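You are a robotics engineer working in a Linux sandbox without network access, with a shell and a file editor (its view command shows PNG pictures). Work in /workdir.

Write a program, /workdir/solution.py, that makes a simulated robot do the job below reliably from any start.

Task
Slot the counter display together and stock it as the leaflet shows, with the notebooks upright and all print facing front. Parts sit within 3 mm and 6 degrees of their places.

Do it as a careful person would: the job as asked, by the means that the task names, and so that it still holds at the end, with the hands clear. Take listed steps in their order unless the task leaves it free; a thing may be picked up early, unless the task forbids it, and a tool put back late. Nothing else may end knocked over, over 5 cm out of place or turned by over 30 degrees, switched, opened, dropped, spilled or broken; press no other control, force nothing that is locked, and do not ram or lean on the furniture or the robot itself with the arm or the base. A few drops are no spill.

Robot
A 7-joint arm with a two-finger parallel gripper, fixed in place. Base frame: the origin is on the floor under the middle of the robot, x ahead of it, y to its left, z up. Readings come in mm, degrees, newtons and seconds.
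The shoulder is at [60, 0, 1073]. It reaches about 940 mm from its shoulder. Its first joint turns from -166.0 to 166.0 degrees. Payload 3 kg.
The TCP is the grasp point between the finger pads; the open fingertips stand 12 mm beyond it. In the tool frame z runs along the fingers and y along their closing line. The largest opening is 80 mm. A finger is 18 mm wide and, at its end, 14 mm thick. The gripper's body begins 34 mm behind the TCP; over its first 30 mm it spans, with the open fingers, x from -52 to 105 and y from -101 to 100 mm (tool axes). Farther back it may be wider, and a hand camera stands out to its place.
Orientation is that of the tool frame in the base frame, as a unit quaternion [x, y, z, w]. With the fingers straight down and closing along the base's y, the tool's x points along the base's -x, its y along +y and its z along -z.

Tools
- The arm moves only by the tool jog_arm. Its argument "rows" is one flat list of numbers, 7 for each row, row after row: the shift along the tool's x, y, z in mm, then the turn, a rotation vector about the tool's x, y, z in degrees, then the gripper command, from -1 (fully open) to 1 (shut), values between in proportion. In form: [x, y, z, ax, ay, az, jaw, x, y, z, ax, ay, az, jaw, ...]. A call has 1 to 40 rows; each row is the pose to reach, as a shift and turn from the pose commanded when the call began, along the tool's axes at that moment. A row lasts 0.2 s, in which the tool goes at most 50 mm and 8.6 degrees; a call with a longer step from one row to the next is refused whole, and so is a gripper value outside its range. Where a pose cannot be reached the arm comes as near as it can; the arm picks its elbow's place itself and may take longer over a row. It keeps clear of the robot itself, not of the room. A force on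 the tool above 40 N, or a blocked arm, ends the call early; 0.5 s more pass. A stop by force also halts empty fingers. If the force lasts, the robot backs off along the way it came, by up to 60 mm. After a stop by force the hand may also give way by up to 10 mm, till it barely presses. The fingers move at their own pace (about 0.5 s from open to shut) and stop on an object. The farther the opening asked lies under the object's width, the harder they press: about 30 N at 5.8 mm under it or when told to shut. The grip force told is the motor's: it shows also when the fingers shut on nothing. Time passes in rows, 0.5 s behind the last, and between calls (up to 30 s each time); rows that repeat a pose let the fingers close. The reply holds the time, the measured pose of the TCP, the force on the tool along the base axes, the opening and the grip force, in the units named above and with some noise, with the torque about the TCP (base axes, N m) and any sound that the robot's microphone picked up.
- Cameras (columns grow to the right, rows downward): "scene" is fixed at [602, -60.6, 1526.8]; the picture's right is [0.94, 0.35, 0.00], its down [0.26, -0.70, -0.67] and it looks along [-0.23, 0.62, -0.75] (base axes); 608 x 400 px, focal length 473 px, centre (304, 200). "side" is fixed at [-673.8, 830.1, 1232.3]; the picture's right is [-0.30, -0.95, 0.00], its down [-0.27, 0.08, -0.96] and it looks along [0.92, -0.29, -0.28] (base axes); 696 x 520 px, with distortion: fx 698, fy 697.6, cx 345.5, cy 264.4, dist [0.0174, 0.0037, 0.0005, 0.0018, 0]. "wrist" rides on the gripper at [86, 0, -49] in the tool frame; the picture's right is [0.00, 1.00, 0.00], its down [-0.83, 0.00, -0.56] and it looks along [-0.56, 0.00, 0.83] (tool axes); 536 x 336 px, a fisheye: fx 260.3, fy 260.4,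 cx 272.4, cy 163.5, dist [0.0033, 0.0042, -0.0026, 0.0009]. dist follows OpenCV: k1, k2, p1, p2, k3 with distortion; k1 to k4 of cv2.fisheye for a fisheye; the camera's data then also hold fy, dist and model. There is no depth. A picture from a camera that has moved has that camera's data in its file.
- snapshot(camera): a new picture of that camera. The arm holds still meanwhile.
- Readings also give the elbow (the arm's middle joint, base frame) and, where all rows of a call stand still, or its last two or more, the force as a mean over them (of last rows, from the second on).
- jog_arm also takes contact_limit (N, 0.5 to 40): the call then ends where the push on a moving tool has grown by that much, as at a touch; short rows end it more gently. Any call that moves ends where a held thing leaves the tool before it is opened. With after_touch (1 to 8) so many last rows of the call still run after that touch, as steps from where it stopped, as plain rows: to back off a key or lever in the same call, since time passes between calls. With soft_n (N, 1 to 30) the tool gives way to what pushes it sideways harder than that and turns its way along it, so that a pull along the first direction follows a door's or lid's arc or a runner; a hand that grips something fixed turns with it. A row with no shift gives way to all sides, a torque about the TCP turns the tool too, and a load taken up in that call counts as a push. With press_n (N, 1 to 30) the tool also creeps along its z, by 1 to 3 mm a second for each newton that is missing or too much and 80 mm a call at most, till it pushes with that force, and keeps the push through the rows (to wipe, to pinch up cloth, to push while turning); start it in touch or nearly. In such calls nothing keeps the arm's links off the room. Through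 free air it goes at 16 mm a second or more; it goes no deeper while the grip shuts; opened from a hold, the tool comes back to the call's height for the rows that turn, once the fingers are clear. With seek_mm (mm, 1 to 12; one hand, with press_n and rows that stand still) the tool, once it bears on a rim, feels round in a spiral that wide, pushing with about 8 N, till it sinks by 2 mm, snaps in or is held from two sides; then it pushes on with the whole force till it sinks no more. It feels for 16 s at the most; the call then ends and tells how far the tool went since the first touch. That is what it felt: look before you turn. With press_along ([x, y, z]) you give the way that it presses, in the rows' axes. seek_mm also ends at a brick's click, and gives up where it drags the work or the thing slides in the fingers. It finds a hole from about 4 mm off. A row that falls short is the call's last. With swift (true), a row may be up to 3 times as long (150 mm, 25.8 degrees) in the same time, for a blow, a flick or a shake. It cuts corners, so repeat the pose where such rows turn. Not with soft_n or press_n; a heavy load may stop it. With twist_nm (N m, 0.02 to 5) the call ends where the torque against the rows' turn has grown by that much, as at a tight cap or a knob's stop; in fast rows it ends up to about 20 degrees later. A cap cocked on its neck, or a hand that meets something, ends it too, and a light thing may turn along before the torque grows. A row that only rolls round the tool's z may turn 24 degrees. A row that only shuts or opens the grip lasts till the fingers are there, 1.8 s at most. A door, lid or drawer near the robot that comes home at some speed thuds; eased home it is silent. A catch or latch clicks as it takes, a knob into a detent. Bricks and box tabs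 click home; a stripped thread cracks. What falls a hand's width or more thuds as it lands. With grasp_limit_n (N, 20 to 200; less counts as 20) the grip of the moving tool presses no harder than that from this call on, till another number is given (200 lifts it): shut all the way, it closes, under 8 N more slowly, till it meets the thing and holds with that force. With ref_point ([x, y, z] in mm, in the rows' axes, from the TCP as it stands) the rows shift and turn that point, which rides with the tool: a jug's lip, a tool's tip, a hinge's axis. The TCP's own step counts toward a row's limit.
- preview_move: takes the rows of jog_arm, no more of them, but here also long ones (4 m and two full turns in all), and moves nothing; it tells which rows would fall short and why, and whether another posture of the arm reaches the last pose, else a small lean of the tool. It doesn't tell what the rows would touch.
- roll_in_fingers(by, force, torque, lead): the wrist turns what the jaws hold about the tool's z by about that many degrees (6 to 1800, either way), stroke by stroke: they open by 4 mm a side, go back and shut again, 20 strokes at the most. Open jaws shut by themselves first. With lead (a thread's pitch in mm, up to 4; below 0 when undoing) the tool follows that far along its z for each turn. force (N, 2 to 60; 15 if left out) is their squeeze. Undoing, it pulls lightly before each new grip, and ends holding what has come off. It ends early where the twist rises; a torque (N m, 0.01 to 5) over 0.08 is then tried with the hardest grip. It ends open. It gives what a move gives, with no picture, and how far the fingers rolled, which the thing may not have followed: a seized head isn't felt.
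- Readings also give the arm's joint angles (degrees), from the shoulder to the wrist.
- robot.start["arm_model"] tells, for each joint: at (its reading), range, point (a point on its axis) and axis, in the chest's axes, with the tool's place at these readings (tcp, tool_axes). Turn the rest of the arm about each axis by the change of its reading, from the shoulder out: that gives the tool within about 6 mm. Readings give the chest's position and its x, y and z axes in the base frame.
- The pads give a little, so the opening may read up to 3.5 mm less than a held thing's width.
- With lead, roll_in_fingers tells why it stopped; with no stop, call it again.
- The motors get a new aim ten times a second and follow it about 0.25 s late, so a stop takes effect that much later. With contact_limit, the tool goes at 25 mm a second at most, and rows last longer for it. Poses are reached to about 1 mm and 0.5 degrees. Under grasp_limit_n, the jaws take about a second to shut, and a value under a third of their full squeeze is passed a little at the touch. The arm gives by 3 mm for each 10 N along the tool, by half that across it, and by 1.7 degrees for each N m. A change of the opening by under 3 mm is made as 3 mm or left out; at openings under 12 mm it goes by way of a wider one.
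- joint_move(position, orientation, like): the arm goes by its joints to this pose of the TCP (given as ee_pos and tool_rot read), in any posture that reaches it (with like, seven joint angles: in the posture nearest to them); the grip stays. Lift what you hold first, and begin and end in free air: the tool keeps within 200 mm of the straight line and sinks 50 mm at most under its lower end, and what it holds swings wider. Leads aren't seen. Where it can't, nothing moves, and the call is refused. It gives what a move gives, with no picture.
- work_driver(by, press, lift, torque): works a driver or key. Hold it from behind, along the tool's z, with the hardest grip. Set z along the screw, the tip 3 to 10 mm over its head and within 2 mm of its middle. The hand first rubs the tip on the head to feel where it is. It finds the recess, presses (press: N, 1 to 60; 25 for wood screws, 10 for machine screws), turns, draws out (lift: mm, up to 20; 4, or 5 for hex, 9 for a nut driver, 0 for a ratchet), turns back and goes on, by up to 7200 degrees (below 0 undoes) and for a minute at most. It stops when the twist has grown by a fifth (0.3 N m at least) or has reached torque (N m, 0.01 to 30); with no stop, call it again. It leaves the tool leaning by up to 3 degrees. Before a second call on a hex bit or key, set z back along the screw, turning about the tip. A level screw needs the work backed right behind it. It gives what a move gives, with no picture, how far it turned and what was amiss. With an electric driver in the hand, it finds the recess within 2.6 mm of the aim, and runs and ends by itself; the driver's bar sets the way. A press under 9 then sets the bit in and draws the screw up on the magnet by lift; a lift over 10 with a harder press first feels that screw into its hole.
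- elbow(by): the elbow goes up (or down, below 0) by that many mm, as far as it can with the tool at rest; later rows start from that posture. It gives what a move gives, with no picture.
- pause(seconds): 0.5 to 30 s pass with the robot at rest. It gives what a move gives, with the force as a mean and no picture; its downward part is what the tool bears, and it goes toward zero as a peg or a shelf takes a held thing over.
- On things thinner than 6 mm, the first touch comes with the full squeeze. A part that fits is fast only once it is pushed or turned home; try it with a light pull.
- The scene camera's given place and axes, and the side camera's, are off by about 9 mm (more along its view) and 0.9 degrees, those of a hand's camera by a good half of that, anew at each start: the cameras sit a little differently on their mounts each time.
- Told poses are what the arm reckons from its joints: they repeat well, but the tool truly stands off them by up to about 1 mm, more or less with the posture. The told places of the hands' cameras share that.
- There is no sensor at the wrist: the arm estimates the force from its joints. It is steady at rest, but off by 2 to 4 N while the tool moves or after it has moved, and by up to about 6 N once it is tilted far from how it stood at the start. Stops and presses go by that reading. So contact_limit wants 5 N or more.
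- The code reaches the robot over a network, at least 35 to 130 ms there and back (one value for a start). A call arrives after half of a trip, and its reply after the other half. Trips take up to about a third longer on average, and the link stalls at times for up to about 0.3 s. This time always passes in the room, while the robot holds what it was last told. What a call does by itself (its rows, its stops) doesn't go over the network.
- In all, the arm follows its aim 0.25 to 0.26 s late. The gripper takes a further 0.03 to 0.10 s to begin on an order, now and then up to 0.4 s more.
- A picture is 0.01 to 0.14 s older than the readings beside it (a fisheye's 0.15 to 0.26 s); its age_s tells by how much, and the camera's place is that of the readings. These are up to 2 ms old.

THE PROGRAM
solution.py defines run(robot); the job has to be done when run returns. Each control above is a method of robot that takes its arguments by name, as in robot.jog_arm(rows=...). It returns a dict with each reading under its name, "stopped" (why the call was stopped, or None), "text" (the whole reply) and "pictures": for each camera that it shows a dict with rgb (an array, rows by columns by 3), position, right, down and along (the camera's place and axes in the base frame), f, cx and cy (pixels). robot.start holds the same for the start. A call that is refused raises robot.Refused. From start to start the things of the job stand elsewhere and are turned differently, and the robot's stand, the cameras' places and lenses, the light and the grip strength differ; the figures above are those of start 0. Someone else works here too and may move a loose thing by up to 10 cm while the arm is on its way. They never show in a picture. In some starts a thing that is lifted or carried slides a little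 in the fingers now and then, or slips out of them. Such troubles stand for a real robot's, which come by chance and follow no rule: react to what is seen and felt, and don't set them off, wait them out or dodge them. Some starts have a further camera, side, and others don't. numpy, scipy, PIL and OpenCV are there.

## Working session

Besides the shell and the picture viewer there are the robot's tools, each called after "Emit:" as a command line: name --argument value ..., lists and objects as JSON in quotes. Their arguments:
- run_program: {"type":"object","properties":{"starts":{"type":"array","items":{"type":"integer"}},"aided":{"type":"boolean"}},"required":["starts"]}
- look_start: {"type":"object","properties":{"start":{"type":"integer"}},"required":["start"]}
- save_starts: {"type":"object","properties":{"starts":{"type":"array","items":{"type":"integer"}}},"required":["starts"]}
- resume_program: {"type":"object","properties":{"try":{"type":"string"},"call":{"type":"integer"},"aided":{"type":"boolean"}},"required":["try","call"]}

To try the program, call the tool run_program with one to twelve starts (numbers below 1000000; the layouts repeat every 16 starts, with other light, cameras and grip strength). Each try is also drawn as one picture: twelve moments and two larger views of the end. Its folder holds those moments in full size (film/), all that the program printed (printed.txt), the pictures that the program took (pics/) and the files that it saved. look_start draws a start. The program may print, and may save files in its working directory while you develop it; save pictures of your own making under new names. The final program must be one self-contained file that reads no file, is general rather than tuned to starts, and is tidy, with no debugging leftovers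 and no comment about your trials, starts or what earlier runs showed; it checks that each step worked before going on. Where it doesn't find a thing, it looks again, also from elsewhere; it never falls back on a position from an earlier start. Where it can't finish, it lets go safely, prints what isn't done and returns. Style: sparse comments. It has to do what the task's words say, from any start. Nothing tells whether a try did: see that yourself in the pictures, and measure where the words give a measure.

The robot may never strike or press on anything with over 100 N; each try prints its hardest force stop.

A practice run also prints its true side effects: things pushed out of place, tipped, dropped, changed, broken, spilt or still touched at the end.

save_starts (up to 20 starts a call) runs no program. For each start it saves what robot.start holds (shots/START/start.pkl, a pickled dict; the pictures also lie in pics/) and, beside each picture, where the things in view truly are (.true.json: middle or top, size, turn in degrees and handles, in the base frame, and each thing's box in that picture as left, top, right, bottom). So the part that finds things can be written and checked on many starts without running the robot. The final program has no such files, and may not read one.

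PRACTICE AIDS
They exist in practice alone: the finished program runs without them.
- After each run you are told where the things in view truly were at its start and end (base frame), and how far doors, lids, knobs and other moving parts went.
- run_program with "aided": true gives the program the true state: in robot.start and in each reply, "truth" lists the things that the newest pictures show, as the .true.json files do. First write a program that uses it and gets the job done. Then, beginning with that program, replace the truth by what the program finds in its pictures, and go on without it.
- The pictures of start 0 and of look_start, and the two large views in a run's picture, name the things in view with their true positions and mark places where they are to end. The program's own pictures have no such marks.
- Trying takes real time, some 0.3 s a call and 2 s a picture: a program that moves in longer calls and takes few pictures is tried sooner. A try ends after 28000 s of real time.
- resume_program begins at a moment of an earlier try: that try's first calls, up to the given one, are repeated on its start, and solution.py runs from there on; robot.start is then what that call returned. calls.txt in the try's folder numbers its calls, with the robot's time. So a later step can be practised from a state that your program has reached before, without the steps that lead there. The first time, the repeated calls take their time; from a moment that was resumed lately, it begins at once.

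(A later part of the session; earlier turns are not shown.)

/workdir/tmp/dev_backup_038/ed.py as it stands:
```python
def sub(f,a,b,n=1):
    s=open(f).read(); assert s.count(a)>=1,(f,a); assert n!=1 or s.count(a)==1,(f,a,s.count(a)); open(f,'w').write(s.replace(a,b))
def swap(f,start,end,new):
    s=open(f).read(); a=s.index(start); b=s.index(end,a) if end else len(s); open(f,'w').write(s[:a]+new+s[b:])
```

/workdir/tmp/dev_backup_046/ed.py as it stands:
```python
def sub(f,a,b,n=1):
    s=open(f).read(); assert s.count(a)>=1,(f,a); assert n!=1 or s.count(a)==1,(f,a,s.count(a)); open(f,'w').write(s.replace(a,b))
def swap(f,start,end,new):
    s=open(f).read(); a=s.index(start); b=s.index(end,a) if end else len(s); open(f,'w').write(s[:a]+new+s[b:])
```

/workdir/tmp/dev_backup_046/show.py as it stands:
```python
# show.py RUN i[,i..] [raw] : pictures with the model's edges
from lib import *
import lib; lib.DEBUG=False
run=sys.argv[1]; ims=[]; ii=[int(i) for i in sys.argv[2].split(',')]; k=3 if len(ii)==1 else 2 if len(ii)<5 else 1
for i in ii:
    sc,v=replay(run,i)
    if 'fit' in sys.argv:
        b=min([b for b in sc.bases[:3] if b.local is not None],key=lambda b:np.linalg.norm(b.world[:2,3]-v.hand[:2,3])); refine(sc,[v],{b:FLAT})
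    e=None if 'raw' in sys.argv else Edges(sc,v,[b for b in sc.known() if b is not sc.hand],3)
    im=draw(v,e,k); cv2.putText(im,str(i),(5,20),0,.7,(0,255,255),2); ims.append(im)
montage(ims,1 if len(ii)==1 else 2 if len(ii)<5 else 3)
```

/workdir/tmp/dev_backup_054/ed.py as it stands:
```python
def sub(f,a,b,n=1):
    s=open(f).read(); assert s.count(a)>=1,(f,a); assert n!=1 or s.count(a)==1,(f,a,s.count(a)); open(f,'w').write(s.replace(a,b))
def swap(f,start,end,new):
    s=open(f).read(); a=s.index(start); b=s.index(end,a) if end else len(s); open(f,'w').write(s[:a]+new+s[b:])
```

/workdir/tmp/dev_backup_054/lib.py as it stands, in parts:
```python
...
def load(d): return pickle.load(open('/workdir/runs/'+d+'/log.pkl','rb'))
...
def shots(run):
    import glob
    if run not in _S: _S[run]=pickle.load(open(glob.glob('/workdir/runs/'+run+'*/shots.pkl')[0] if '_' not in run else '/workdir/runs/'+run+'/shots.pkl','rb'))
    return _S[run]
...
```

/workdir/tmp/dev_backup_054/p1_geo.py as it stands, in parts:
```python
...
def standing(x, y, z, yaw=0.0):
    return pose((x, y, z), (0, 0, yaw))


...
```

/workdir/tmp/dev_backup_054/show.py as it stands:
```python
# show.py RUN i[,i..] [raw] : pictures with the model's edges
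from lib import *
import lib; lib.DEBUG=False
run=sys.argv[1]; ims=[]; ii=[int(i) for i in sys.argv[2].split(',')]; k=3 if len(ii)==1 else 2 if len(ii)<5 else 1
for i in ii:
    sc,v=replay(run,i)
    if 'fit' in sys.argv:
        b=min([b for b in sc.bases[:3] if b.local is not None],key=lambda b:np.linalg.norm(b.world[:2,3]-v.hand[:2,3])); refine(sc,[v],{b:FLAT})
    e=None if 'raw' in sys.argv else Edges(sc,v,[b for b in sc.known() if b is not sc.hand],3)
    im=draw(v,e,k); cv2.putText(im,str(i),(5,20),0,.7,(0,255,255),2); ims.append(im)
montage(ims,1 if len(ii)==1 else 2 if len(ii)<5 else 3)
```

```bash
cd /workdir/runs && python - <<'E'
import re,json,glob,os
for r in ('054_start3037','055_start3037'):
    L=[l.split() for l in open(r+'/calls.txt')]; t=0; out=''
    for n,tt,_,k in L:
        d=float(tt)-t; t=float(tt)
        out+= ('|%s|'%n if k=='snapshot' else 'e ' if k=='elbow' else '%.1f '%d)
    print(r,'\n',out,'\n')
E
grep -E '^(=====|look)' 055_start3037/notes.txt | awk '/=====/{printf "\n%s %s: ",$2,$3} /^look/{printf "%s ",$4}'; echo; sed -n '/===== blue/,$p' 055_start3037/notes.txt | grep -vE '^(look|way|travel|choose|elbow)' | cut -c1-170
```

```text
054_start3037 
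 1.5 3.8 |3|2.7 |5|2.7 |7|4.0 |9|0.9 3.6 |12|3.6 |14|0.9 3.6 |17|12.8 1.0 3.0 |21|3.2 |23|1.4 3.3 1.4 2.6 1.2 4.6 |30|1.3 |32|1.0 6.0 2.7 3.4 6.1 2.3 1.4 2.3 2.0 |42|1.5 2.6 4.6 |46|3.4 |48|1.4 4.1 1.4 2.6 2.8 4.6 |55|2.6 |57|1.1 6.0 2.8 3.5 6.2 2.3 1.3 2.6 2.0 |67|2.0 2.5 3.4 |71|3.9 |73|1.4 2.5 1.3 2.5 2.6 3.2 |80|2.2 |82|1.1 6.0 5.4 1.6 6.1 1.3 2.0 2.0 |91|2.1 3.0 3.2 |95|3.7 |97|1.3 2.6 1.4 2.5 3.8 4.8 1.8 |105|2.8 |107|1.2 6.0 5.5 1.6 8.6 1.7 1.2 2.0 2.0 |117|31.4 2.9 4.7 1.8 |122|3.8 |124|1.5 2.5 1.4 3.2 1.3 2.0 2.9 3.5 2.3 |134|3.8 |136|1.2 3.0 1.3 5.2 1.3 2.2 1.9 2.9 1.9 |146|3.6 |148|1.1 3.0 1.4 2.5 2.3 2.7 |155|1.6 |157|1.3 6.0 1.7 8.6 7.8 1.3 2.2 2.0 |166|2.8 2.5 2.8 |170|3.4 |172|1.3 2.8 1.3 2.6 2.6 4.8 |179|1.7 |181|1.3 6.0 1.7 8.6 4.6 1.4 2.1 2.1 |190|2.1 2.5 4.6 |194|3.2 |196|1.2 4.0 1.3 2.6 3.5 5.0 2.7 |204|2.6 |206|1.6 6.0 1.8 8.5 5.3 1.4 2.5 2.0 |215|2.7 2.7 5.0 2.7 |220|3.2 |222|1.3 4.0 1.3 2.6 2.6 5.0 2.8 |230|1.7 |232|1.2 6.0 1.7 8.6 5.4 1.3 2.6 2.0 |241|2.0 2.6 4.9 2.8 |246|3.1 |248|1.2 3.2 1.4 2.5 2.8 4.9 2.9 |256|1.6 |258|1.2 6.0 1.7 8.6 4.2 1.4 2.3 2.0 |267|2.2 2.1 2.2 |271|3.2 |273|1.2 3.2 1.4 2.5 3.4 5.2 |280|2.2 |282|1.2 6.0 1.7 8.6 4.1 1.4 2.3 2.0 |291|7.5 2.2 3.0 |295|3.8 |297|1.4 2.5 1.4 5.2 1.3 2.0 1.5 3.3 2.2 |307|2.2 |309|1.2 3.9 1.4 3.0 3.3 4.8 1.7 |317|2.9 |319|1.4 5.9 1.8 4.0 1.4 2.5 2.0 |327|2.8 1.5 4.8 1.7 e |333|3.8 |335|1.3 2.6 1.4 4.5 1.4 1.9 3.3  

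055_start3037 
 1.5 3.8 |3|2.8 |5|2.8 |7|4.0 |9|0.9 3.6 |12|3.5 |14|1.0 3.5 |17|11.9 1.0 3.0 |21|3.3 |23|1.3 3.4 1.3 2.6 1.2 4.6 |30|1.3 |32|1.1 5.7 2.8 3.4 6.2 2.5 1.3 2.4 2.0 |42|1.8 2.5 4.6 |46|3.2 |48|1.3 4.2 1.4 2.5 2.8 4.8 |55|2.6 |57|1.1 5.8 2.8 3.3 6.0 2.2 1.4 2.5 2.0 |67|2.1 2.5 3.4 |71|3.9 |73|1.3 2.6 1.4 2.5 2.6 3.1 |80|2.1 |82|1.1 5.8 5.3 1.8 6.1 1.4 2.0 2.0 |91|2.0 3.0 3.2 |95|3.7 |97|1.3 2.3 1.4 2.6 3.7 4.7 1.8 |105|2.8 |107|1.1 6.0 5.6 1.6 8.5 1.8 1.3 2.0 2.0 |117|31.3 2.9 4.8 1.8 |122|3.8 |124|1.4 2.6 1.3 3.2 1.4 1.9 2.7 3.5 2.3 |134|3.8 |136|1.2 3.2 1.3 5.2 1.4 2.1 1.8 2.9 1.9 |146|3.4 |148|1.1 3.0 1.4 2.5 2.3 2.7 |155|1.6 |157|1.4 6.0 1.7 8.6 8.0 1.4 2.1 2.0 |166|2.7 2.6 2.9 |170|3.5 |172|1.3 2.8 1.4 2.5 2.6 4.7 |179|1.7 |181|1.3 6.0 1.8 8.5 4.8 1.4 2.2 2.0 |190|2.2 2.4 3.0 |194|3.3 |196|1.5 4.0 1.3 2.6 2.5 5.1 |203|1.8 |205|1.2 5.9 1.8 8.6 5.0 1.4 2.6 2.0 |214|2.4 2.4 3.3 |218|3.2 |220|1.3 3.9 1.4 2.6 2.6 5.0 2.9 |228|1.6 |230|1.2 6.0 1.7 8.6 5.3 1.3 2.6 2.0 |239|2.0 2.5 5.0 2.8 |244|3.2 |246|1.2 3.2 1.3 2.6 2.7 5.0 2.7 |254|1.6 |256|1.3 5.9 1.8 8.6 4.1 1.3 2.4 2.0 |265|2.2 2.1 2.2 |269|3.1 |271|1.2 3.1 1.4 2.6 3.3 5.2 |278|2.2 |280|1.2 6.0 1.8 8.6 4.1 1.3 2.4 2.0 |289|7.3 2.1 3.0 |293|3.8 |295|1.3 2.6 1.3 5.6 1.3 2.0 1.5 3.3 2.2 |305|2.2 |307|1.2 3.9 1.4 2.9 3.4 4.8 1.8 |315|2.9 |317|1.4 6.0 1.8 2.0 1.2 2.2 1.2 2.6 1.1 2.6 1.1 2.2 1.1 4.5 1.2 2.6 2.0 |335|2.9 1.5 4.7 1.8 e |341|3.7 |343|1.3 2.6 1.4 3.9 1.4 1.9 3.3  

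3 5 7 9 12 14 17 
side board: 21 23 30 32 42 
side board: 46 48 55 57 67 
low cross: 71 73 80 82 91 
medium cross: 95 97 105 107 117 
tall cross: 122 124 134 136 146 148 155 157 166 
divider 404.70: 170 172 179 181 190 
green notebook: 194 196 203 205 214 
red notebook: 218 220 228 230 239 
blue notebook: 244 246 254 256 265 
black notebook: 269 271 278 280 289 
header 701.20: 293 295 305 307 315 317 335 341 343 
===== blue notebook 581.60
track book holder [0.93 0.12 0.02] 0.91 995 [0.86 0.97 0.95]
track book holder [-0.56 -0.09 0.05] 0.85 1419 [0.80 0.93 0.77]
part [-0.06 0.15 -0.15 -0.03 -0.11 0.00]
taken [-0.50 -0.14 -0.03 -0.09 0.22 -0.33] 32.20 [19.40 39.60 6.20 93.10 -5.30 47.70 -137.90]
track plinth [-0.52 0.92 0.22] 0.84 529 [0.89 0.76 0.00 0.33 0.61 0.62 0.72 0.95 0.94]
track plinth [0.37 0.22 -0.11] 0.83 548 [0.90 0.70 0.00 0.33 0.59 0.62 0.68 0.96 0.92]
hover [-9.82 2.52 116.07 -0.13 0.04 -0.13]
stop stopped in row 18: the force on the tool changed by as much as was asked; the commanded pose now lies on the row's line, as far along as the tool got [405.40 439.70 
insert [-0.00 -0.00] [-0.14 -0.42 -0.42] [-0.18 0.15 -0.13] [-2.40 -0.70 0.20]
track plinth [-0.23 -0.26 0.08] 0.82 1003 [0.98 0.63 0.00 0.47 0.00 0.58 0.65 0.90 0.90 0.87]
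seated [0.09 0.54 -3.82 -0.80 -0.28 -0.43] 0.91
===== black notebook 644.90
TRUTH 56 blue notebook off [1.30 -2.10 3.30] tilt 0
track book holder [0.82 0.18 -0.02] 0.84 849 [0.86 0.79]
TRUTH 57 black notebook off [-0.00 -0.40 -0.50] tilt 0
track book holder [-0.10 0.46 0.06] 0.84 1275 [0.86 0.81]
part [2.50 -0.48 -0.21 -0.03 0.02 -0.40]
taken [0.35 0.08 0.72 -0.13 0.07 0.18] 31.90 [38.70 34.10 -3.80 102.50 3.10 43.70 47.60]
TRUTH 58 black notebook off [-3.50 -0.80 -0.20] tilt 0
track plinth [0.35 0.01 -0.20] 0.82 575 [0.91 0.00 0.71 0.64 0.58 0.60 0.75 0.89 0.89 0.94]
TRUTH 59 blue notebook off [0.80 -0.70 -0.50] tilt 0
track plinth [0.06 0.28 0.18] 0.84 662 [0.92 0.00 0.79 0.40 0.58 0.58 0.69 0.92 0.90 0.96]
hover [9.89 3.00 115.78 0.08 0.17 0.04]
stop stopped in row 18: the force on the tool changed by as much as was asked; the commanded pose now lies on the row's line, as far along as the tool got [344.80 508.50 
insert [0.00 0.00] [0.64 0.25 0.27] [0.03 0.02 0.04] [0.00 -1.20 1.30]
TRUTH 60 green notebook off [-1.10 -0.30 -0.50] tilt 0
track plinth [-0.43 -0.41 -0.03] 0.81 1075 [0.95 0.00 0.64 0.41 0.00 0.40 0.49 0.79 0.96 0.80 0.93]
seated [-0.44 -0.81 -2.84 -1.46 -0.64 -0.47] 0.85
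===== header 701.20
drag board holder [-17.88 -93.30] [0.00 -90.00 23.00 180.00 -0.00 0.00] 10.00
TRUTH 61 black notebook off [-1.30 -0.40 2.40] tilt 0; header off [1.40 -1.60 -0.00] tilt 1
track board holder [0.40 0.05 0.08] 0.84 734 [0.81 0.87]
track board holder [-0.42 0.27 -0.12] 0.90 887 [0.90 0.53]
drag None [-0.40 0.00 -0.30] 20.90
track board holder [0.39 0.76 0.03] 0.83 753 [0.89 0.71]
TRUTH 64 header off [0.40 0.90 -0.30] tilt 1
track board holder [-0.32 -0.30 0.09] 0.80 900 [0.91 0.63]
part [-0.04 -0.00 0.59 0.96 0.09 0.06]
taken [0.02 -0.94 -0.08 -0.12 0.10 -0.13] 32.00 [61.70 46.90 20.40 66.40 -15.50 69.40 -43.10]
track plinth [0.30 0.82 -0.28] 0.85 40 [0.85 0.00 0.00 0.00 0.00 0.00 0.00 0.00 0.00 0.00 0.00]
TRUTH 66 black notebook off [-2.80 -0.20 -0.50] tilt 0
track plinth [-0.83 -0.42 0.42] 0.91 490 [0.86 0.00 0.81 0.35 0.27 0.00 0.41 0.94 0.92 0.91 0.84]
hover [1.91 10.97 55.06 0.11 -0.21 -0.60]
stop stopped in row 7: the force on the tool changed by as much as was asked; the commanded pose now lies on the row's line, as far along as the tool got [354.50 453.30 9
insert [-0.00 -0.00] [0.49 -0.94 14.66] [0.18 0.20 -0.24] [-1.80 -0.30 -1.00]
stop stopped in row 8: the force on the tool changed by as much as was asked; the commanded pose now lies on the row's line, as far along as the tool got [355.00 451.30 9
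insert [-1.80 0.00] [-1.34 0.01 14.56] [0.18 0.20 -0.24] [-1.80 0.00 -0.30]
stop stopped in row 10: the force on the tool changed by as much as was asked; the commanded pose now lies on the row's line, as far along as the tool got [353.10 453.30 
insert [1.80 0.00] [1.42 0.11 14.56] [0.18 0.20 -0.24] [-1.00 -0.10 -0.40]
stop stopped in row 10: the force on the tool changed by as much as was asked; the commanded pose now lies on the row's line, as far along as the tool got [355.90 453.40 
insert [-0.90 -1.40] [-0.37 -2.05 14.56] [0.18 0.20 -0.24] [-0.50 1.00 -0.90]
stop stopped in row 8: the force on the tool changed by as much as was asked; the commanded pose now lies on the row's line, as far along as the tool got [354.80 453.90 9
insert [0.90 -1.40] [0.74 -1.56 14.46] [0.18 0.20 -0.24] [-0.70 0.60 -1.60]
stop stopped in row 20: the force on the tool changed by as much as was asked; the commanded pose now lies on the row's line, as far along as the tool got [353.80 451.20 
insert [-0.90 1.40] [-1.01 0.80 0.46] [0.14 0.30 -0.24] [-1.70 -0.90 -1.40]
track plinth [0.65 -0.08 -0.05] 0.83 1377 [0.89 0.54 0.57 0.55 0.50 0.67 0.69 0.97 0.90 0.92 0.89 0.91]
seated [-1.64 0.21 -0.65 -0.09 0.35 -0.07] 0.92
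drag board holder [-12.58 59.38] [0.00 -90.00 23.00 180.00 -0.00 0.00] 10.00
track board holder [-0.03 -1.19 -0.20] 0.85 462 [0.85]
track board holder [-0.38 0.32 0.00] 0.91 870 [0.91]
drag None [0.50 -1.20 -1.60] 20.90
end 350 calls 70 pictures 831.40 s; real 988.35 cpu 96.33
```

```bash
cd /workdir/dev && python show.py 055_start3037 57,58 && sed -n 155,185p p1_geo.py && sed -n 275,312p p1_geo.py && cat p2_vis.py | sed -n 60,197p; cat > /workdir/solution.py <<'E'
def run(robot):
    print(robot.start["text"][:420])
E
```

```text
    a, b = PITCH - GAP, PITCH + GAP
    outlines = [[(-30, 16), (30, 16), (30, 105), (0, 105), (-30, 40)]]
    outlines += mirrored([(b + 1, 0), (30, 0), (30, 16), (b, 16), (b, 4)])
    outlines += mirrored([(GAP + 1, 0), (a - 1, 0), (a, 4), (a, 16), (GAP, 16), (GAP, 4)])
    return [plate(outline) for outline in outlines]


def notebook_shape(colour):
    layers = ((-4.05, -3.7), colour), ((-3.7, 3.7), "pages"), ((3.7, 4.05), colour)
    return [block((-34.5, 40.3), y, (0, 127), material) for y, material in layers]


def header_shape():
    solids = [block((-95, 95), (-2 - POST_Y, 2 - POST_Y), (178, 244), "orange")]
    for x in (-HOLE_X, HOLE_X):
        solids += [peg(x, 0, [(3.9, 4), (3.9, 214)], "post", 8), peg(x, 0, [(2, 0), (3.9, 4)], "post", 8)]
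    return solids


def holder_shape(widths):
    solids = [block((-112, 112), (-110, 110), (0, 8), "holder")]
    for y, width in zip(GROOVES, widths):
        solids += [block((-108, 108), (y + s * width / 2, y + s * (width / 2 + 8)), (8, 24), "holder") for s in (-1, 1)]
    return solids


def leaflet_shape():
    lean = pose(turn=(-30, 0, 0))
    return [Solid(carry(lean, list(itertools.product((-213, 213), (0, 3), (0, 305)))), "paper")]



    def __init__(self):
        self.plinth = Body("plinth", plinth_shape())
        self.book_holder = Body("book holder", holder_shape((4.8, 4.8, 9.6, 9.6)))
        self.board_holder = Body("board holder", holder_shape((4.8, 4.8, 4.8)) + [block((-80, 80), (75.5, 105), (8, 40), "holder")])
        self.leaflet = Body("leaflet", leaflet_shape())
        self.hand, self.opening, self.table = Body("hand", finger_shape(0)), -1, None
        books, boards = self.book_holder, self.board_holder
        self.sides = [Body("side board", side_shape(), books, standing(x, -90, 8)) for x in (-58, 58)]
        self.divider = Body("divider", divider_shape(), books, standing(0, -35, 8))
        self.notebooks = [Body(colour + " notebook", notebook_shape(colour), books, standing(x, y, 8), (1.5, 1, 0.2, 1.5, 0.2, 1))
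                          for colour, x, y in (("green", -57, 25), ("blue", 57, 25), ("black", -57, 90), ("red", 57, 90))]
        self.boards = [Body(name + " cross board", cross_shape(height), boards, standing(0, y, 8))
                       for name, height, y in (("low", 48, -90), ("medium", 74, -35), ("tall", 100, 25))]
        self.header = Body("header", header_shape(), boards, standing(0, 90, 8), (1, 1, 1, 1.5, 0.3, 0.5))
        self.header.slab = self.header.solids[0].corners
        for book in self.notebooks:
            book.slab = block((-40.3, 40.3), (-4.05, 4.05), (0, 127), "pages").corners
        self.parts = self.sides + self.boards + [self.divider] + self.notebooks + [self.header]
        self.bases = [self.plinth, books, boards, self.leaflet]

    def set_hand(self, where, opening):
        if opening != self.opening:
            self.hand.reshape(finger_shape(opening))
            out = np.abs(self.hand.edges[..., 1]).max(1) - opening / 2
            self.hand.edges = self.hand.edges[(out > 1) & (out < 10)]  # only the pads' outer edges are sharp
            self.opening = opening
        self.hand.local = where

    def known(self):
        return [b for b in self.bases + self.parts + [self.hand]
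                if b.local is not None and (b.parent is None or b.parent.local is not None)]

    def others(self, thing):
        return [b for b in self.known() if not (b.within(thing) or b.within(self.hand))]

    def group(self, base):
        return [b for b in self.bases + self.parts if b.within(base)]

    def __init__(self, scene, view, bodies, reach):
        self.view, self.bodies, self.hand = view, bodies, scene.hand
        scene.set_hand(view.hand, view.opening)
        eye, pixel = view.camera[:3, 3], 1 / view.focal[0]
        near = np.array([1 if b.within(scene.hand) else self.NEAR for b in bodies])
        samples = [b.edge_points(eye, 4 * pixel, n) for b, n in zip(bodies, near)]
        self.owner = np.concatenate([np.full(len(p), k) for k, (p, _) in enumerate(samples)])
        self.local = np.vstack([p for p, _ in samples])
        tangent = np.vstack([t @ b.world[:3, :3].T for b, (_, t) in zip(bodies, samples)])
        points = self.points()
        across = np.cross(unit(points - eye), tangent)
        keep = np.flatnonzero(view.inside(view.project(points)) & (np.linalg.norm(across, axis=1) > 0.1))
        points, across, tangent = points[keep], unit(across[keep]), tangent[keep]

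        distance, rays, known = np.linalg.norm(points - eye, axis=1), unit(points - eye), scene.known()
        scale = np.maximum(near[self.owner[keep]] / distance, 1)[:, None]
        seen = cast(known, eye, rays)[0] > distance - 0.5
        sides = (cast(known, eye, unit(rays + k * pixel * scale * across)) for k in (-0.9, 0.9))
        depths, _, materials, normals = zip(*sides)
        seen &= np.abs(np.array(depths) - distance).min(0) < 6 * pixel * scale[:, 0] * distance
        left, right = (PALETTE[m] * (0.78 + 0.22 * n[:, 2:].clip(-0.5, 1)) for m, n in zip(materials, normals))
        crease = materials[0] == materials[1]
        change = np.where(crease[:, None], 0.2 * left * ((normals[0] * normals[1]).sum(1) < 0.6)[:, None], right - left)
        contrast = np.linalg.norm(change, axis=1) / ((left + right).mean(1) / 2 + 15)
        use = seen & (contrast > 0.2)
        self.owner, self.local = self.owner[keep[use]], self.local[keep[use]]
        points, across, tangent, change, contrast, crease, scale = (
            v[use] for v in (points, across, tangent, change, contrast, crease, scale))
        self.weight = np.minimum(contrast / 0.8, 1)

        self.uv = view.project(points)
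        along = unit(view.project(points + 0.1 * tangent) - self.uv)
        normal = along[:, ::-1] * (-1, 1)
        normal *= np.sign(((view.project(points + 0.1 * across) - self.uv) * normal).sum(1))[:, None]
        self.normal, self.offsets = normal / scale, np.arange(-reach - 3, reach + 3.01, self.STEP)
        self.slope = self.strength = np.zeros((0, len(self.offsets)))
        if len(points):
            track = self.uv[:, None] + self.offsets[:, None] * (normal * scale)[:, None]
            profile = sum(view.sample(track + k * along[:, None]) for k in (-0.8, 0, 0.8)) / 3
            gradient = gaussian_filter1d(profile, 0.6 / self.STEP, axis=1, order=1) / self.STEP
            level = gaussian_filter1d(profile.mean(2), 1.5 / self.STEP, axis=1) + 15
            self.slope = (gradient * unit(change)[:, None]).sum(2)
            self.slope[crease] = np.abs(self.slope[crease])
            agreement = (self.slope / (np.linalg.norm(gradient, axis=2) + 1e-3)).clip(0, 1)
            self.strength = (self.slope * agreement / level / contrast[:, None] / 0.2).clip(0, 1) * view.inside(track, 1)

    def points(self):
        self.hand.local, points = self.view.hand, np.zeros_like(self.local)
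        for k, body in enumerate(self.bodies):
            points[self.owner == k] = carry(body.world, self.local[self.owner == k])
        return points

    def shifts(self):
        return ((self.view.project(self.points()) - self.uv) * self.normal).sum(1)

    def jacobian(self, thing, pivot):
        """Pixels across each edge for each mm and degree that a body, or the lens, moves in its frame."""
        points = self.points()
        if isinstance(thing, Lens):
            frame, follows = self.view.camera, -np.ones(len(points))
        else:
            frame, follows = thing.world @ pose(pivot), np.array([b.within(thing) for b in self.bodies])[self.owner]
        here = self.view.project(points)
        slopes = np.stack([((self.view.project(points + 0.01 * axis) - here) * self.normal).sum(1) * 100
                           for axis in frame[:3, :3].T], 1)
        arms = carry(inverse(frame), points)
        return np.c_[slopes, np.radians(np.cross(arms, slopes))] * follows[:, None]

    def match(self, window):
        """The nearest fitting edge in the picture for each point: its offset and how sure it is."""
        slope, expected = self.slope, self.shifts()
        peak = np.zeros(slope.shape, bool)
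        peak[:, 1:-1] = (slope[:, 1:-1] >= slope[:, :-2]) & (slope[:, 1:-1] > slope[:, 2:])
        away = (self.offsets - expected[:, None]) / window
        best = (peak * self.strength * np.exp(-away ** 2 / 2) * (np.abs(away) < 2)).argmax(1).clip(1, slope.shape[1] - 2)
        row = np.arange(len(best))
        a, b, c = (slope[row, best + k] for k in (-1, 0, 1))
        found = self.offsets[best] + self.STEP * (0.5 * (a - c) / np.minimum(a - 2 * b + c, -1e-6)).clip(-1, 1)
        sure = self.strength[row, best] * peak[row, best] * (np.abs(away[row, best]) < 2)
        return found, np.where(sure > 0.2, sure, 0)

    def support(self, body=None):
        """The share of the expected edges that the picture shows where they should be."""
        found, sure = self.match(1.0)
        weight = self.weight * (1 if body is None else self.owner == self.bodies.index(body))
        good = (sure > 0.25) & (np.abs(found - self.shifts()) < 0.9)
        return (weight * good).sum() / (weight.sum() + 2)


def nudge(thing, step, pivot=(0, 0, 0)):
    thing.local = thing.local @ pose(pivot) @ pose(step[:3], step[3:]) @ pose(-np.asarray(pivot))


def search(scene, view, body, spans, pivot=(0, 0, 0), reach=24):
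    """Moves a body to where its edges fit best, within spans of shift and turn."""
    edges = Edges(scene, view, scene.group(body), reach)
    if len(edges.uv) < 8:
        return
    pick = np.linspace(0, len(edges.uv) - 1, min(len(edges.uv), 500)).astype(int)
    jacobian = edges.jacobian(body, pivot)[pick]
    pixels = np.sqrt((jacobian ** 2).mean(0)) * spans
    axes = [np.linspace(-s, s, 2 * int(np.clip(np.ceil(n / 0.9), 1, 14)) + 1) if s else [0] for s, n in zip(spans, pixels)]
    steps = np.array(list(itertools.product(*axes)), np.float32)
    strength = gaussian_filter1d(edges.strength[pick], 0.5 / edges.STEP, axis=1) * edges.weight[pick, None]
    strength[:, [0, -1]] = 0
    index = np.rint((steps @ jacobian.T.astype(np.float32) - edges.offsets[0]) / edges.STEP).astype(np.int32)
    score = strength[np.arange(len(pick)), index.clip(0, len(edges.offsets) - 1)].sum(1)
    score *= 1 - 0.04 * np.linalg.norm(steps / np.maximum(spans, 1e-6), axis=1)
    nudge(body, steps[score.argmax()], pivot)


def offset(thing, pivot=(0, 0, 0)):
    """How far a part is shifted at pivot, and turned, from its rest pose."""
    return twist(pose(-np.asarray(pivot)) @ inverse(thing.rest) @ thing.local @ pose(pivot))


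def refine(scene, views, freedom, windows=(2.0, 1.0, 0.7), pivot=(0, 0, 0), also=()):
    """Fits poses to the edges in the views. freedom gives each thing's likely error in shift and turn."""
    things = list(freedom)
    bodies = [b for b in scene.known() if any(b.within(t) for t in things)] + list(also)
    sigma = np.maximum(np.concatenate([freedom[t] for t in things]), 1e-3)
    total = np.concatenate([np.zeros(6) if t.rest is None else offset(t, pivot) for t in things])
    for window in windows:
        sets = [Edges(scene, view, bodies, 2 * window + 1) for view in views]
        jacobian = np.vstack([np.hstack([e.jacobian(t, pivot) for t in things]) for e in sets])
        matches = [e.match(window) for e in sets]
        gap = np.concatenate([found for found, _ in matches])
        weight = np.concatenate([sure * e.weight for (_, sure), e in zip(matches, sets)])
        step = np.zeros(len(sigma))
        for _ in range(6):
            w = weight / (1 + ((gap - jacobian @ step) / (0.5 * window)) ** 2) / 0.6 ** 2
            normal = jacobian.T @ (jacobian * w[:, None]) + np.diag(sigma ** -2)
            step = np.linalg.solve(normal, jacobian.T @ (w * gap) - total / sigma ** 2)
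        total += step
        for thing, part in zip(things, step.reshape(-1, 6)):
            nudge(thing, part, pivot)
    return sets
```

View /workdir/tmp/a.png

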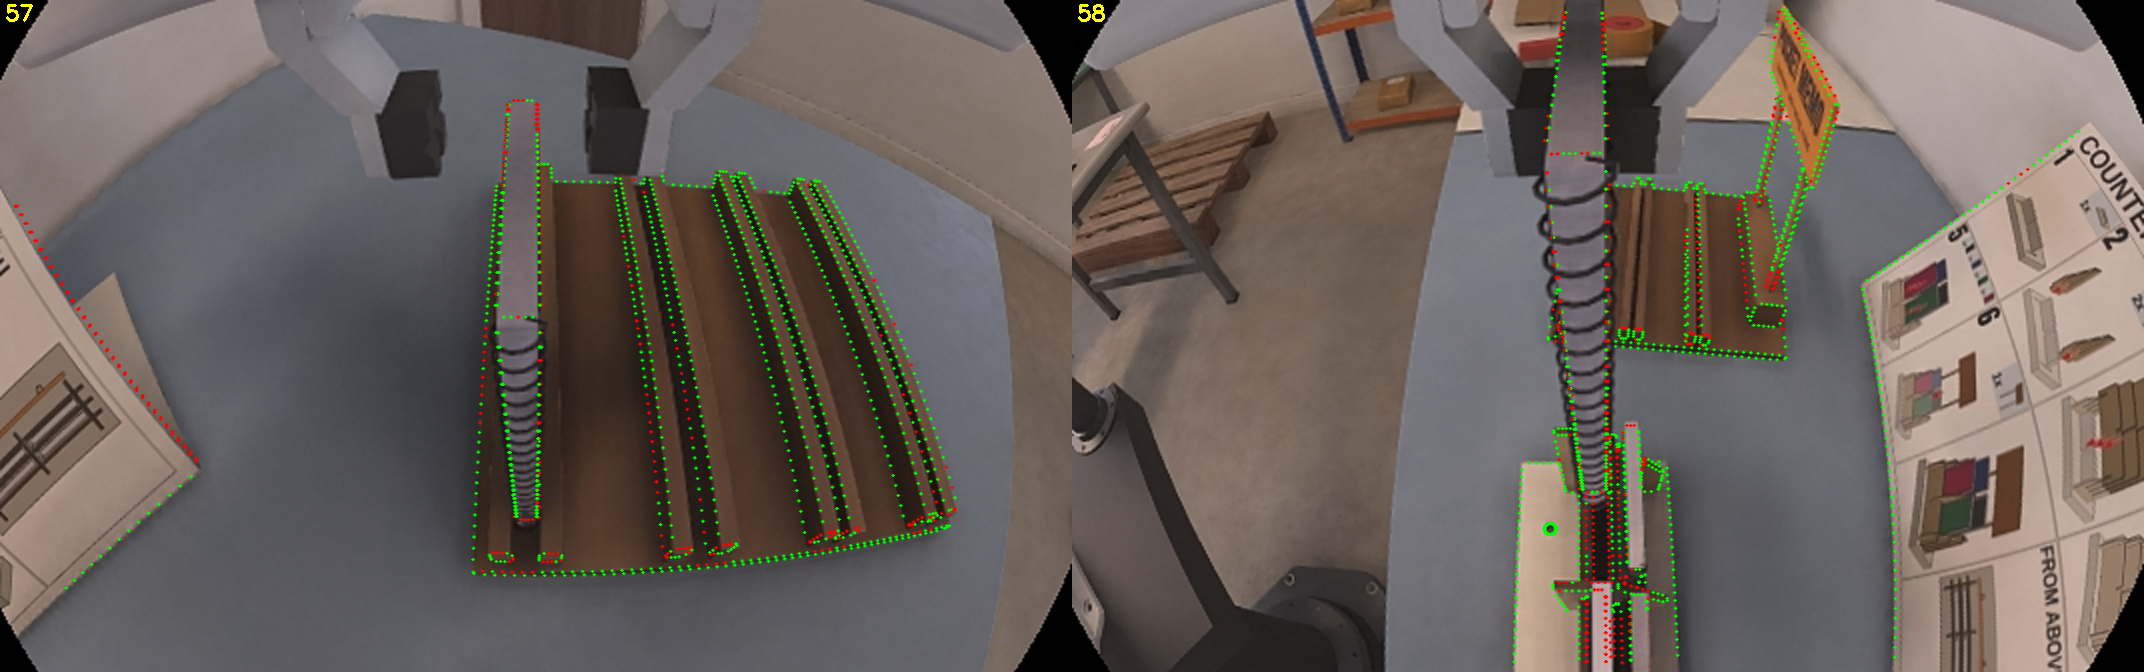

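Emit:
resume_program --try "054_start3037" --call 291

```text
start 3037: the program ran to its end; ended at 715 s after 0 calls; force stops 1, the hardest at 62 N; side effects: none; picture: runs/056_start3037/film.png
truly, at the start (base frame, mm): display plinth middle [374.0, 469.0, 766.0], turned 132.0 degrees; side board middle [546.0, 205.0, 807.0], turned -14.0 degrees; side board middle [659.0, 177.0, 807.0], turned -14.0 degrees; low cross board middle [106.0, 691.0, 772.0], turned -55.0 degrees; medium cross board middle [151.0, 722.0, 785.0], turned -55.0 degrees; tall cross board middle [200.0, 756.0, 798.0], turned -55.0 degrees; divider middle [616.0, 245.0, 800.0], turned -14.0 degrees; display notebook middle [701.0, 352.0, 811.0], turned -14.0 degrees; display notebook middle [575.0, 317.0, 811.0], turned -14.0 degrees; display notebook middle [685.0, 289.0, 811.0], turned -14.0 degrees; display notebook middle [590.0, 380.0, 811.0], turned -14.0 degrees; header sign middle [251.0, 791.0, 870.0], turned -55.0 degrees; board holder middle [180.0, 742.0, 760.0], turned -55.0 degrees
truly, at the end (base frame, mm): display plinth middle [374.0, 468.0, 766.0], turned 132.0 degrees; side board middle [443.0, 409.0, 807.0], turned -138.0 degrees; side board middle [324.0, 544.0, 807.0], turned -138.0 degrees; low cross board middle [396.0, 487.0, 786.0], turned -48.0 degrees; medium cross board middle [384.0, 476.0, 799.0], turned 132.0 degrees; tall cross board middle [371.0, 465.0, 812.0], turned -49.0 degrees; divider middle [384.0, 476.0, 834.0], turned -138.0 degrees; display notebook middle [419.0, 448.0, 825.0], turned 132.0 degrees; display notebook middle [360.0, 516.0, 825.0], turned 132.0 degrees; display notebook middle [407.0, 437.0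, 855.0], turned 132.0 degrees; display notebook middle [349.0, 502.0, 855.0], turned 132.0 degrees; header sign middle [293.0, 806.0, 870.0], turned -55.0 degrees; leaflet middle [579.0, 762.0, 873.0], turned -58.0 degrees; board holder middle [222.0, 757.0, 760.0], turned -55.0 degrees; book holder middle [624.0, 277.0, 752.0], turned -14.0 degrees
taken
```

```bash
cd /workdir/dev && cat > t57.py <<'E'
import glob,pickle,re,numpy as np,collections
R=collections.defaultdict(list)
for d in sorted(glob.glob('/workdir/runs/0[2345]*')):
    try: S=pickle.load(open(d+'/shots.pkl','rb'))
    except Exception: continue
    cur=None;last=None;drop=False
    for l in open(d+'/notes.txt'):
        w=l.split()
        if not w: continue
        if w[0]=='=====': cur=w[1] if 'notebook' in l else None
        if w[0]=='look': last=int(w[1])
        if 'slipped' in l and cur: drop=True
        if w[0]=='part' and cur and not drop and S[last]['truth']:
            x=float(w[1].strip('[')); T=S[last]['truth']; T=T['things'] if isinstance(T,dict) else T
            H=[t for t in T if t['name']=='book holder']
            if not H: continue
            a=np.radians(H[0]['yaw']); M=np.array([[np.cos(a),np.sin(a)],[-np.sin(a),np.cos(a)]])
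            nom=dict(green=(-57,25),blue=(57,25),black=(-57,90),red=(57,90))[cur]
            q=min((M@(np.array(t['centre'])-H[0]['centre'])[:2]-nom for t in T if t['name']=='display notebook'),key=np.linalg.norm,default=None)
            if q is not None and np.linalg.norm(q)<15: R[cur].append((x,q[0],d[-13:]))
for k,v in R.items():
    A=np.array([a[:2] for a in v]); print(k,len(A),'est mean/sd %.2f %.2f'%(A[:,0].mean(),A[:,0].std()),'true mean/sd %.2f %.2f'%(A[:,1].mean(),A[:,1].std()),'corr %.2f'%np.corrcoef(A.T)[0,1],'max est %.1f true %.1f'%tuple(np.abs(A).max(0)), 'n>1.2:',(np.abs(A[:,0])>1.2).sum())
E
python t57.py
```

```text
green 62 est mean/sd 0.75 0.77 true mean/sd 0.07 0.46 corr 0.41 max est 3.3 true 2.0 n>1.2: 19
red 53 est mean/sd 0.34 0.57 true mean/sd -0.01 0.60 corr 0.15 max est 2.1 true 1.8 n>1.2: 5
blue 46 est mean/sd 0.39 0.55 true mean/sd 0.18 0.57 corr 0.13 max est 2.0 true 1.8 n>1.2: 3
black 43 est mean/sd 1.37 0.97 true mean/sd 0.29 0.76 corr 0.58 max est 4.3 true 2.3 n>1.2: 21
```

Emit:
resume_program --try "054_start3037" --call 122

```text
start 3037: the program ran to its end; ended at 307 s after 0 calls; force stops 1, the hardest at 62 N; side effects: none; picture: runs/057_start3037/film.png
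truly, at the start (base frame, mm): display plinth middle [374.0, 469.0, 766.0], turned 132.0 degrees; side board middle [546.0, 205.0, 807.0], turned -14.0 degrees; side board middle [659.0, 177.0, 807.0], turned -14.0 degrees; low cross board middle [106.0, 691.0, 772.0], turned -55.0 degrees; medium cross board middle [151.0, 722.0, 785.0], turned -55.0 degrees; tall cross board middle [200.0, 756.0, 798.0], turned -55.0 degrees; divider middle [616.0, 245.0, 800.0], turned -14.0 degrees; display notebook middle [701.0, 352.0, 811.0], turned -14.0 degrees; display notebook middle [575.0, 317.0, 811.0], turned -14.0 degrees; display notebook middle [685.0, 289.0, 811.0], turned -14.0 degrees; display notebook middle [590.0, 380.0, 811.0], turned -14.0 degrees; header sign middle [251.0, 791.0, 870.0], turned -55.0 degrees; board holder middle [180.0, 742.0, 760.0], turned -55.0 degrees
truly, at the end (base frame, mm): display plinth middle [374.0, 468.0, 766.0], turned 132.0 degrees; side board middle [445.0, 408.0, 807.0], turned -138.0 degrees; side board middle [325.0, 543.0, 807.0], turned -138.0 degrees; low cross board middle [397.0, 488.0, 786.0], turned -48.0 degrees; medium cross board middle [385.0, 477.0, 799.0], turned 132.0 degrees; tall cross board middle [200.0, 756.0, 798.0], turned -55.0 degrees; divider middle [616.0, 246.0, 800.0], turned -14.0 degrees; display notebook middle [701.0, 354.0, 811.0], turned -14.0 degrees; display notebook middle [575.0, 317.0, 811.0], turned -14.0 degrees; display notebook middle [686.0, 290.0, 811.0], turned -14.0 degrees; display notebook middle [590.0, 381.0, 811.0], turned -14.0 degrees; header sign middle [251.0, 791.0, 870.0], turned -55.0 degrees; board holder middle [180.0, 742.0, 760.0], turned -55.0 degrees
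taken
```

Emit:
resume_program --try "054_start3037" --call 57

```text
start 3037: the program ran to its end; ended at 123 s after 0 calls; force stops 0; side effects: display side1 is still touched; picture: runs/058_start3037/film.png
truly, at the start (base frame, mm): display plinth middle [374.0, 469.0, 766.0], turned 132.0 degrees; side board middle [546.0, 205.0, 807.0], turned -14.0 degrees; side board middle [659.0, 177.0, 807.0], turned -14.0 degrees; low cross board middle [106.0, 691.0, 772.0], turned -55.0 degrees; medium cross board middle [151.0, 722.0, 785.0], turned -55.0 degrees; tall cross board middle [200.0, 756.0, 798.0], turned -55.0 degrees; divider middle [616.0, 245.0, 800.0], turned -14.0 degrees; display notebook middle [701.0, 352.0, 811.0], turned -14.0 degrees; display notebook middle [575.0, 317.0, 811.0], turned -14.0 degrees; display notebook middle [685.0, 289.0, 811.0], turned -14.0 degrees; display notebook middle [590.0, 380.0, 811.0], turned -14.0 degrees; header sign middle [251.0, 791.0, 870.0], turned -55.0 degrees; board holder middle [180.0, 742.0, 760.0], turned -55.0 degrees
truly, at the end (base frame, mm): display plinth middle [375.0, 467.0, 766.0], turned 132.0 degrees; side board middle [445.0, 407.0, 807.0], turned -138.0 degrees; side board middle [322.0, 547.0, 863.0], turned -138.0 degrees; low cross board middle [106.0, 691.0, 772.0], turned -55.0 degrees; medium cross board middle [151.0, 722.0, 785.0], turned -55.0 degrees; tall cross board middle [200.0, 756.0, 798.0], turned -55.0 degrees; divider middle [616.0, 246.0, 800.0], turned -14.0 degrees; display notebook middle [701.0, 354.0, 811.0], turned -14.0 degrees; display notebook middle [575.0, 317.0, 811.0], turned -14.0 degrees; display notebook middle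 [686.0, 290.0, 811.0], turned -14.0 degrees; display notebook middle [590.0, 381.0, 811.0], turned -14.0 degrees; header sign middle [251.0, 791.0, 870.0], turned -55.0 degrees; board holder middle [180.0, 742.0, 760.0], turned -55.0 degrees; leaflet middle [579.0, 762.0, 873.0], turned -58.0 degrees; book holder middle [624.0, 280.0, 752.0], turned -14.0 degrees
taken
```

```bash
cd /workdir/dev && python - <<'E'
from ed import *
sub('p1_geo.py','standing(x, y, 8), (1.5, 1, 0.2, 1.5, 0.2, 1))','standing(x, y, 8), (0.25, 1, 0.2, 1.5, 0.2, 1))')
E
grep -n "play" p*.py; sed -n '1,/===== tall/p' /workdir/runs/055_start3037/notes.txt | grep -vE '^(way|travel|choose|elbow|track|found)' | cut -c1-150 | sed 's/the force on the tool changed by as much as was asked; the commanded pose now lies on the row.s line, as far along as the tool got//' | tail -62
```

```text
p1_geo.py:1:"""Slots the counter display together and stocks it, guided by the wrist camera.
p1_geo.py:198:    """A rigid thing, posed in its parent's frame. It may stand off its rest pose by about play."""
p1_geo.py:200:    def __init__(self, name, solids, parent=None, rest=None, play=(0.6, 0.3, 0.2, 1.5, 0.2, 0.2)):
p1_geo.py:201:        self.name, self.play, self.colour = name, play, MATERIALS[solids[0].material[np.abs(solids[0].planes[:, 1]).argmax()]]
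p5_job.py:76:    """Finds the things and moves parts between the holders and the display."""
p5_job.py:149:            edges, = refine(self.scene, [view], {body: FLAT if body is base else body.play for body in group}, (3, 2, 1, 0.7))
p5_job.py:313:        """Brings the open fingers round a part that stands in a holder or in the display."""
p5_job.py:470:        """Whether a part is in its place in the display, either way round if it may be; it then belongs to the plinth."""
p5_job.py:608:        """Whether the arm reaches all places in the display."""
find leaflet [[0.98 0.80] [0.56 0.79] [0.57 0.78] [0.98 0.77] [0.57 0.76] [0.47 0.75] [0.45 0.75] [0.41 0.75]]
===== side board 27.80
look 7 call 21 t 43.80 [559.00 202.12 1075.23]
look 8 call 23 t 47.10 [559.49 202.03 885.53]
part [-0.34 0.04 0.05 0.09 -0.09 -0.13]
taken [-0.19 0.22 -0.25 -0.08 -0.03 -0.19] 31.90 [26.00 19.60 -3.70 129.80 2.10 30.60 -145.00]
look 9 call 30 t 61.50 [436.07 397.97 902.40]
TRUTH 9 blue notebook off [3.10 0.20 -0.50] tilt 0; black notebook off [2.80 -0.50 -0.90] tilt 0
look 10 call 32 t 62.80 [436.35 397.81 904.33]
hover [-0.05 5.60 56.55 0.10 -0.05 0.11]
toe [0 0] [0.12 2.62 6.59] [-0.10 0.30 0.20]
stop stopped in row 10: the force on the tool changed by as much as was asked; the commanded pose now lies on the row's line, as far along as the tool
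insert [0.12 2.62] [-0.24 2.67 -0.11] [0.29 0.12 -0.14] [-0.80 -0.70 0.50]
look 11 call 42 t 90.20 [397.58 441.69 916.29]
TRUTH 11 plinth off [-3.00 0.40 -0.00] tilt 0; side board off [1.10 2.90 0.00] tilt 0
seated [-0.03 -0.05 0.63 0.04 0.08 -0.01] 0.91
===== side board 90.20
look 12 call 46 t 99.10 [664.56 175.88 1075.02]
TRUTH 12 side board off [0.60 0.60 -0.60] tilt 0
look 13 call 48 t 102.40 [666.38 175.25 884.85]
part [-0.10 0.39 0.02 0.53 -0.04 -0.06]
taken [0.84 0.82 -0.09 0.25 -0.18 -0.12] 31.60 [31.00 34.00 -15.40 108.70 13.70 38.80 -158.60]
look 14 call 55 t 119.50 [314.80 542.75 1010.91]
look 15 call 57 t 122.10 [315.33 539.71 892.40]
TRUTH 15 plinth off [1.30 -2.20 -0.00] tilt 0; side board off [-1.90 -1.40 -0.00] tilt 0
hover [0.77 -3.73 56.50 -0.25 0.21 -0.35]
toe [0 0] [-0.23 -3.39 6.80] [-0.80 -1.10 -0.70]
stop stopped in row 8: the force on the tool changed by as much as was asked; the commanded pose now lies on the row's line, as far along as the tool 
insert [-0.23 -3.39] [0.27 -3.43 1.00] [-0.50 0.19 0.02] [-1.20 -1.40 -0.50]
look 16 call 67 t 149.20 [280.45 580.91 916.52]
TRUTH 16 plinth off [2.20 0.30 -0.00] tilt 0
seated [0.08 -0.03 0.42 0.07 0.11 -0.16] 0.87
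===== low cross board 149.20
look 17 call 71 t 157.30 [121.71 667.57 1076.06]
TRUTH 17 plinth off [-0.80 0.20 -0.00] tilt 0; side board off [-0.50 0.70 0.10] tilt 0
look 18 call 73 t 161.20 [122.22 665.54 814.46]
part [0.01 -0.09 0.05 -0.30 -0.02 0.02]
taken [0.14 0.74 0.10 0.24 0.01 0.04] 32.70 [84.10 43.50 0.60 97.80 -0.80 38.50 -39.50]
look 19 call 80 t 174.80 [412.16 473.13 964.31]
look 20 call 82 t 177.00 [413.09 473.20 905.47]
hover [5.55 -3.01 100.98 -0.06 -0.21 0.14]
stepped [6.21 0.48 34.33] [-0.80 -0.30 0.20]
stop stopped in row 28: the force on the tool changed by as much as was asked; the commanded pose now lies on the row's line, as far along as the tool
insert [0.00 -0.00] [0.16 -0.31 0.03] [0.31 0.09 0.10] [-0.50 -1.80 1.00]
look 21 call 91 t 202.60 [455.78 504.21 859.29]
TRUTH 21 side board off [-0.70 3.10 -0.00] tilt 2
seated [-0.84 -2.07 0.44 -2.11 -0.09 0.06] 0.67
===== medium cross board 202.60
look 22 call 95 t 210.80 [166.62 698.25 1074.18]
look 23 call 97 t 214.50 [168.39 698.00 841.65]
part [-0.15 -0.05 0.05 -0.41 -0.01 0.39]
taken [0.08 -0.74 0.58 -0.15 -0.01 0.00] 32.30 [81.00 46.30 0.20 87.70 -0.20 46.30 -43.70]
look 24 call 105 t 232.40 [358.49 507.19 1094.10]
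look 25 call 107 t 235.20 [360.47 507.02 957.32]
TRUTH 25 side board off [-0.10 0.60 0.10] tilt 2
hover [6.36 -2.19 126.26 0.18 0.07 -0.12]
stepped [5.61 0.74 59.96] [-0.30 0.10 -1.30]
stop stopped in row 6: the force on the tool changed by as much as was asked; the commanded pose now lies on the row's line, as far along as the tool 
insert [0.00 0.00] [-0.38 0.30 -0.04] [0.18 0.07 -0.12] [-0.80 -0.40 -0.90]
look 26 call 117 t 265.20 [403.61 536.43 885.63]
seated [-1.10 1.10 -0.02 0.59 0.61 0.29] 0.93
===== tall cross board 265.20
```

Emit:
resume_program --try "054_start3037" --call 80

```text
start 3037: the program ran to its end; ended at 176 s after 0 calls; force stops 1, the hardest at 62 N; side effects: display low is still touched; picture: runs/059_start3037/film.png
truly, at the start (base frame, mm): display plinth middle [374.0, 469.0, 766.0], turned 132.0 degrees; side board middle [546.0, 205.0, 807.0], turned -14.0 degrees; side board middle [659.0, 177.0, 807.0], turned -14.0 degrees; low cross board middle [106.0, 691.0, 772.0], turned -55.0 degrees; medium cross board middle [151.0, 722.0, 785.0], turned -55.0 degrees; tall cross board middle [200.0, 756.0, 798.0], turned -55.0 degrees; divider middle [616.0, 245.0, 800.0], turned -14.0 degrees; display notebook middle [701.0, 352.0, 811.0], turned -14.0 degrees; display notebook middle [575.0, 317.0, 811.0], turned -14.0 degrees; display notebook middle [685.0, 289.0, 811.0], turned -14.0 degrees; display notebook middle [590.0, 380.0, 811.0], turned -14.0 degrees; header sign middle [251.0, 791.0, 870.0], turned -55.0 degrees; board holder middle [180.0, 742.0, 760.0], turned -55.0 degrees
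truly, at the end (base frame, mm): display plinth middle [374.0, 468.0, 766.0], turned 132.0 degrees; side board middle [444.0, 409.0, 807.0], turned -138.0 degrees; side board middle [324.0, 544.0, 807.0], turned -138.0 degrees; low cross board middle [395.0, 494.0, 946.0], turned -48.0 degrees; medium cross board middle [151.0, 722.0, 785.0], turned -55.0 degrees; tall cross board middle [200.0, 756.0, 798.0], turned -55.0 degrees; divider middle [616.0, 246.0, 800.0], turned -14.0 degrees; display notebook middle [701.0, 354.0, 811.0], turned -14.0 degrees; display notebook middle [575.0, 317.0, 811.0], turned -14.0 degrees; display notebook middle [686.0, 290.0, 811.0], turned -14.0 degrees; display notebook middle [590.0, 381.0, 811.0], turned -14.0 degrees; header sign middle [251.0, 791.0, 870.0], turned -55.0 degrees; leaflet middle [579.0, 762.0, 873.0], turned -58.0 degrees; book holder middle [624.0, 280.0, 752.0], turned -14.0 degrees; board holder middle [180.0, 742.0, 760.0], turned -55.0 degrees
taken
```

Emit:
resume_program --try "054_start3037" --call 63

```text
start 3037: the program ran to its end; ended at 145 s after 0 calls; force stops 0; side effects: display side1 is still touched; picture: runs/060_start3037/film.png
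truly, at the start (base frame, mm): display plinth middle [374.0, 469.0, 766.0], turned 132.0 degrees; side board middle [546.0, 205.0, 807.0], turned -14.0 degrees; side board middle [659.0, 177.0, 807.0], turned -14.0 degrees; low cross board middle [106.0, 691.0, 772.0], turned -55.0 degrees; medium cross board middle [151.0, 722.0, 785.0], turned -55.0 degrees; tall cross board middle [200.0, 756.0, 798.0], turned -55.0 degrees; divider middle [616.0, 245.0, 800.0], turned -14.0 degrees; display notebook middle [701.0, 352.0, 811.0], turned -14.0 degrees; display notebook middle [575.0, 317.0, 811.0], turned -14.0 degrees; display notebook middle [685.0, 289.0, 811.0], turned -14.0 degrees; display notebook middle [590.0, 380.0, 811.0], turned -14.0 degrees; header sign middle [251.0, 791.0, 870.0], turned -55.0 degrees; board holder middle [180.0, 742.0, 760.0], turned -55.0 degrees
truly, at the end (base frame, mm): display plinth middle [374.0, 468.0, 766.0], turned 132.0 degrees; side board middle [444.0, 409.0, 807.0], turned -138.0 degrees; side board middle [324.0, 544.0, 807.0], turned -138.0 degrees; low cross board middle [106.0, 691.0, 772.0], turned -55.0 degrees; medium cross board middle [151.0, 722.0, 785.0], turned -55.0 degrees; tall cross board middle [200.0, 756.0, 798.0], turned -55.0 degrees; divider middle [616.0, 246.0, 800.0], turned -14.0 degrees; display notebook middle [701.0, 354.0, 811.0], turned -14.0 degrees; display notebook middle [575.0, 317.0, 811.0], turned -14.0 degrees; display notebook middle [686.0, 290.0, 811.0], turned -14.0 degrees; display notebook middle [590.0, 381.0, 811.0], turned -14.0 degrees; header sign middle [251.0, 791.0, 870.0], turned -55.0 degrees; board holder middle [180.0, 742.0, 760.0], turned -55.0 degrees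; leaflet middle [579.0, 762.0, 873.0], turned -58.0 degrees; book holder middle [624.0, 280.0, 752.0], turned -14.0 degrees
t: 144.8
ee_pos: [318.8, 538.8, 836.7]
tool_rot: [-0.356, 0.935, 0.006, -0.001]
wrist_force: [-0.1, -2.1, 0.7]
ft_torque: [-0.01, 0.03, 0.16]
opening: 3.9
grasp_force: 31.7
joint angles: [75.9, 28.9, -11.6, 116.9, 10.8, 34.8, 15.2]
elbow: [129.9, 212.9, 1311.0]
joints allow a turn about the tool's z of: [130.0, -270.0]
chest position: [0.0, 0.0, 1072.9]
chest axes: [[1.0, 0.0, 0.0], [0.0, 1.0, 0.0], [0.0, 0.0, 1.0]]
```

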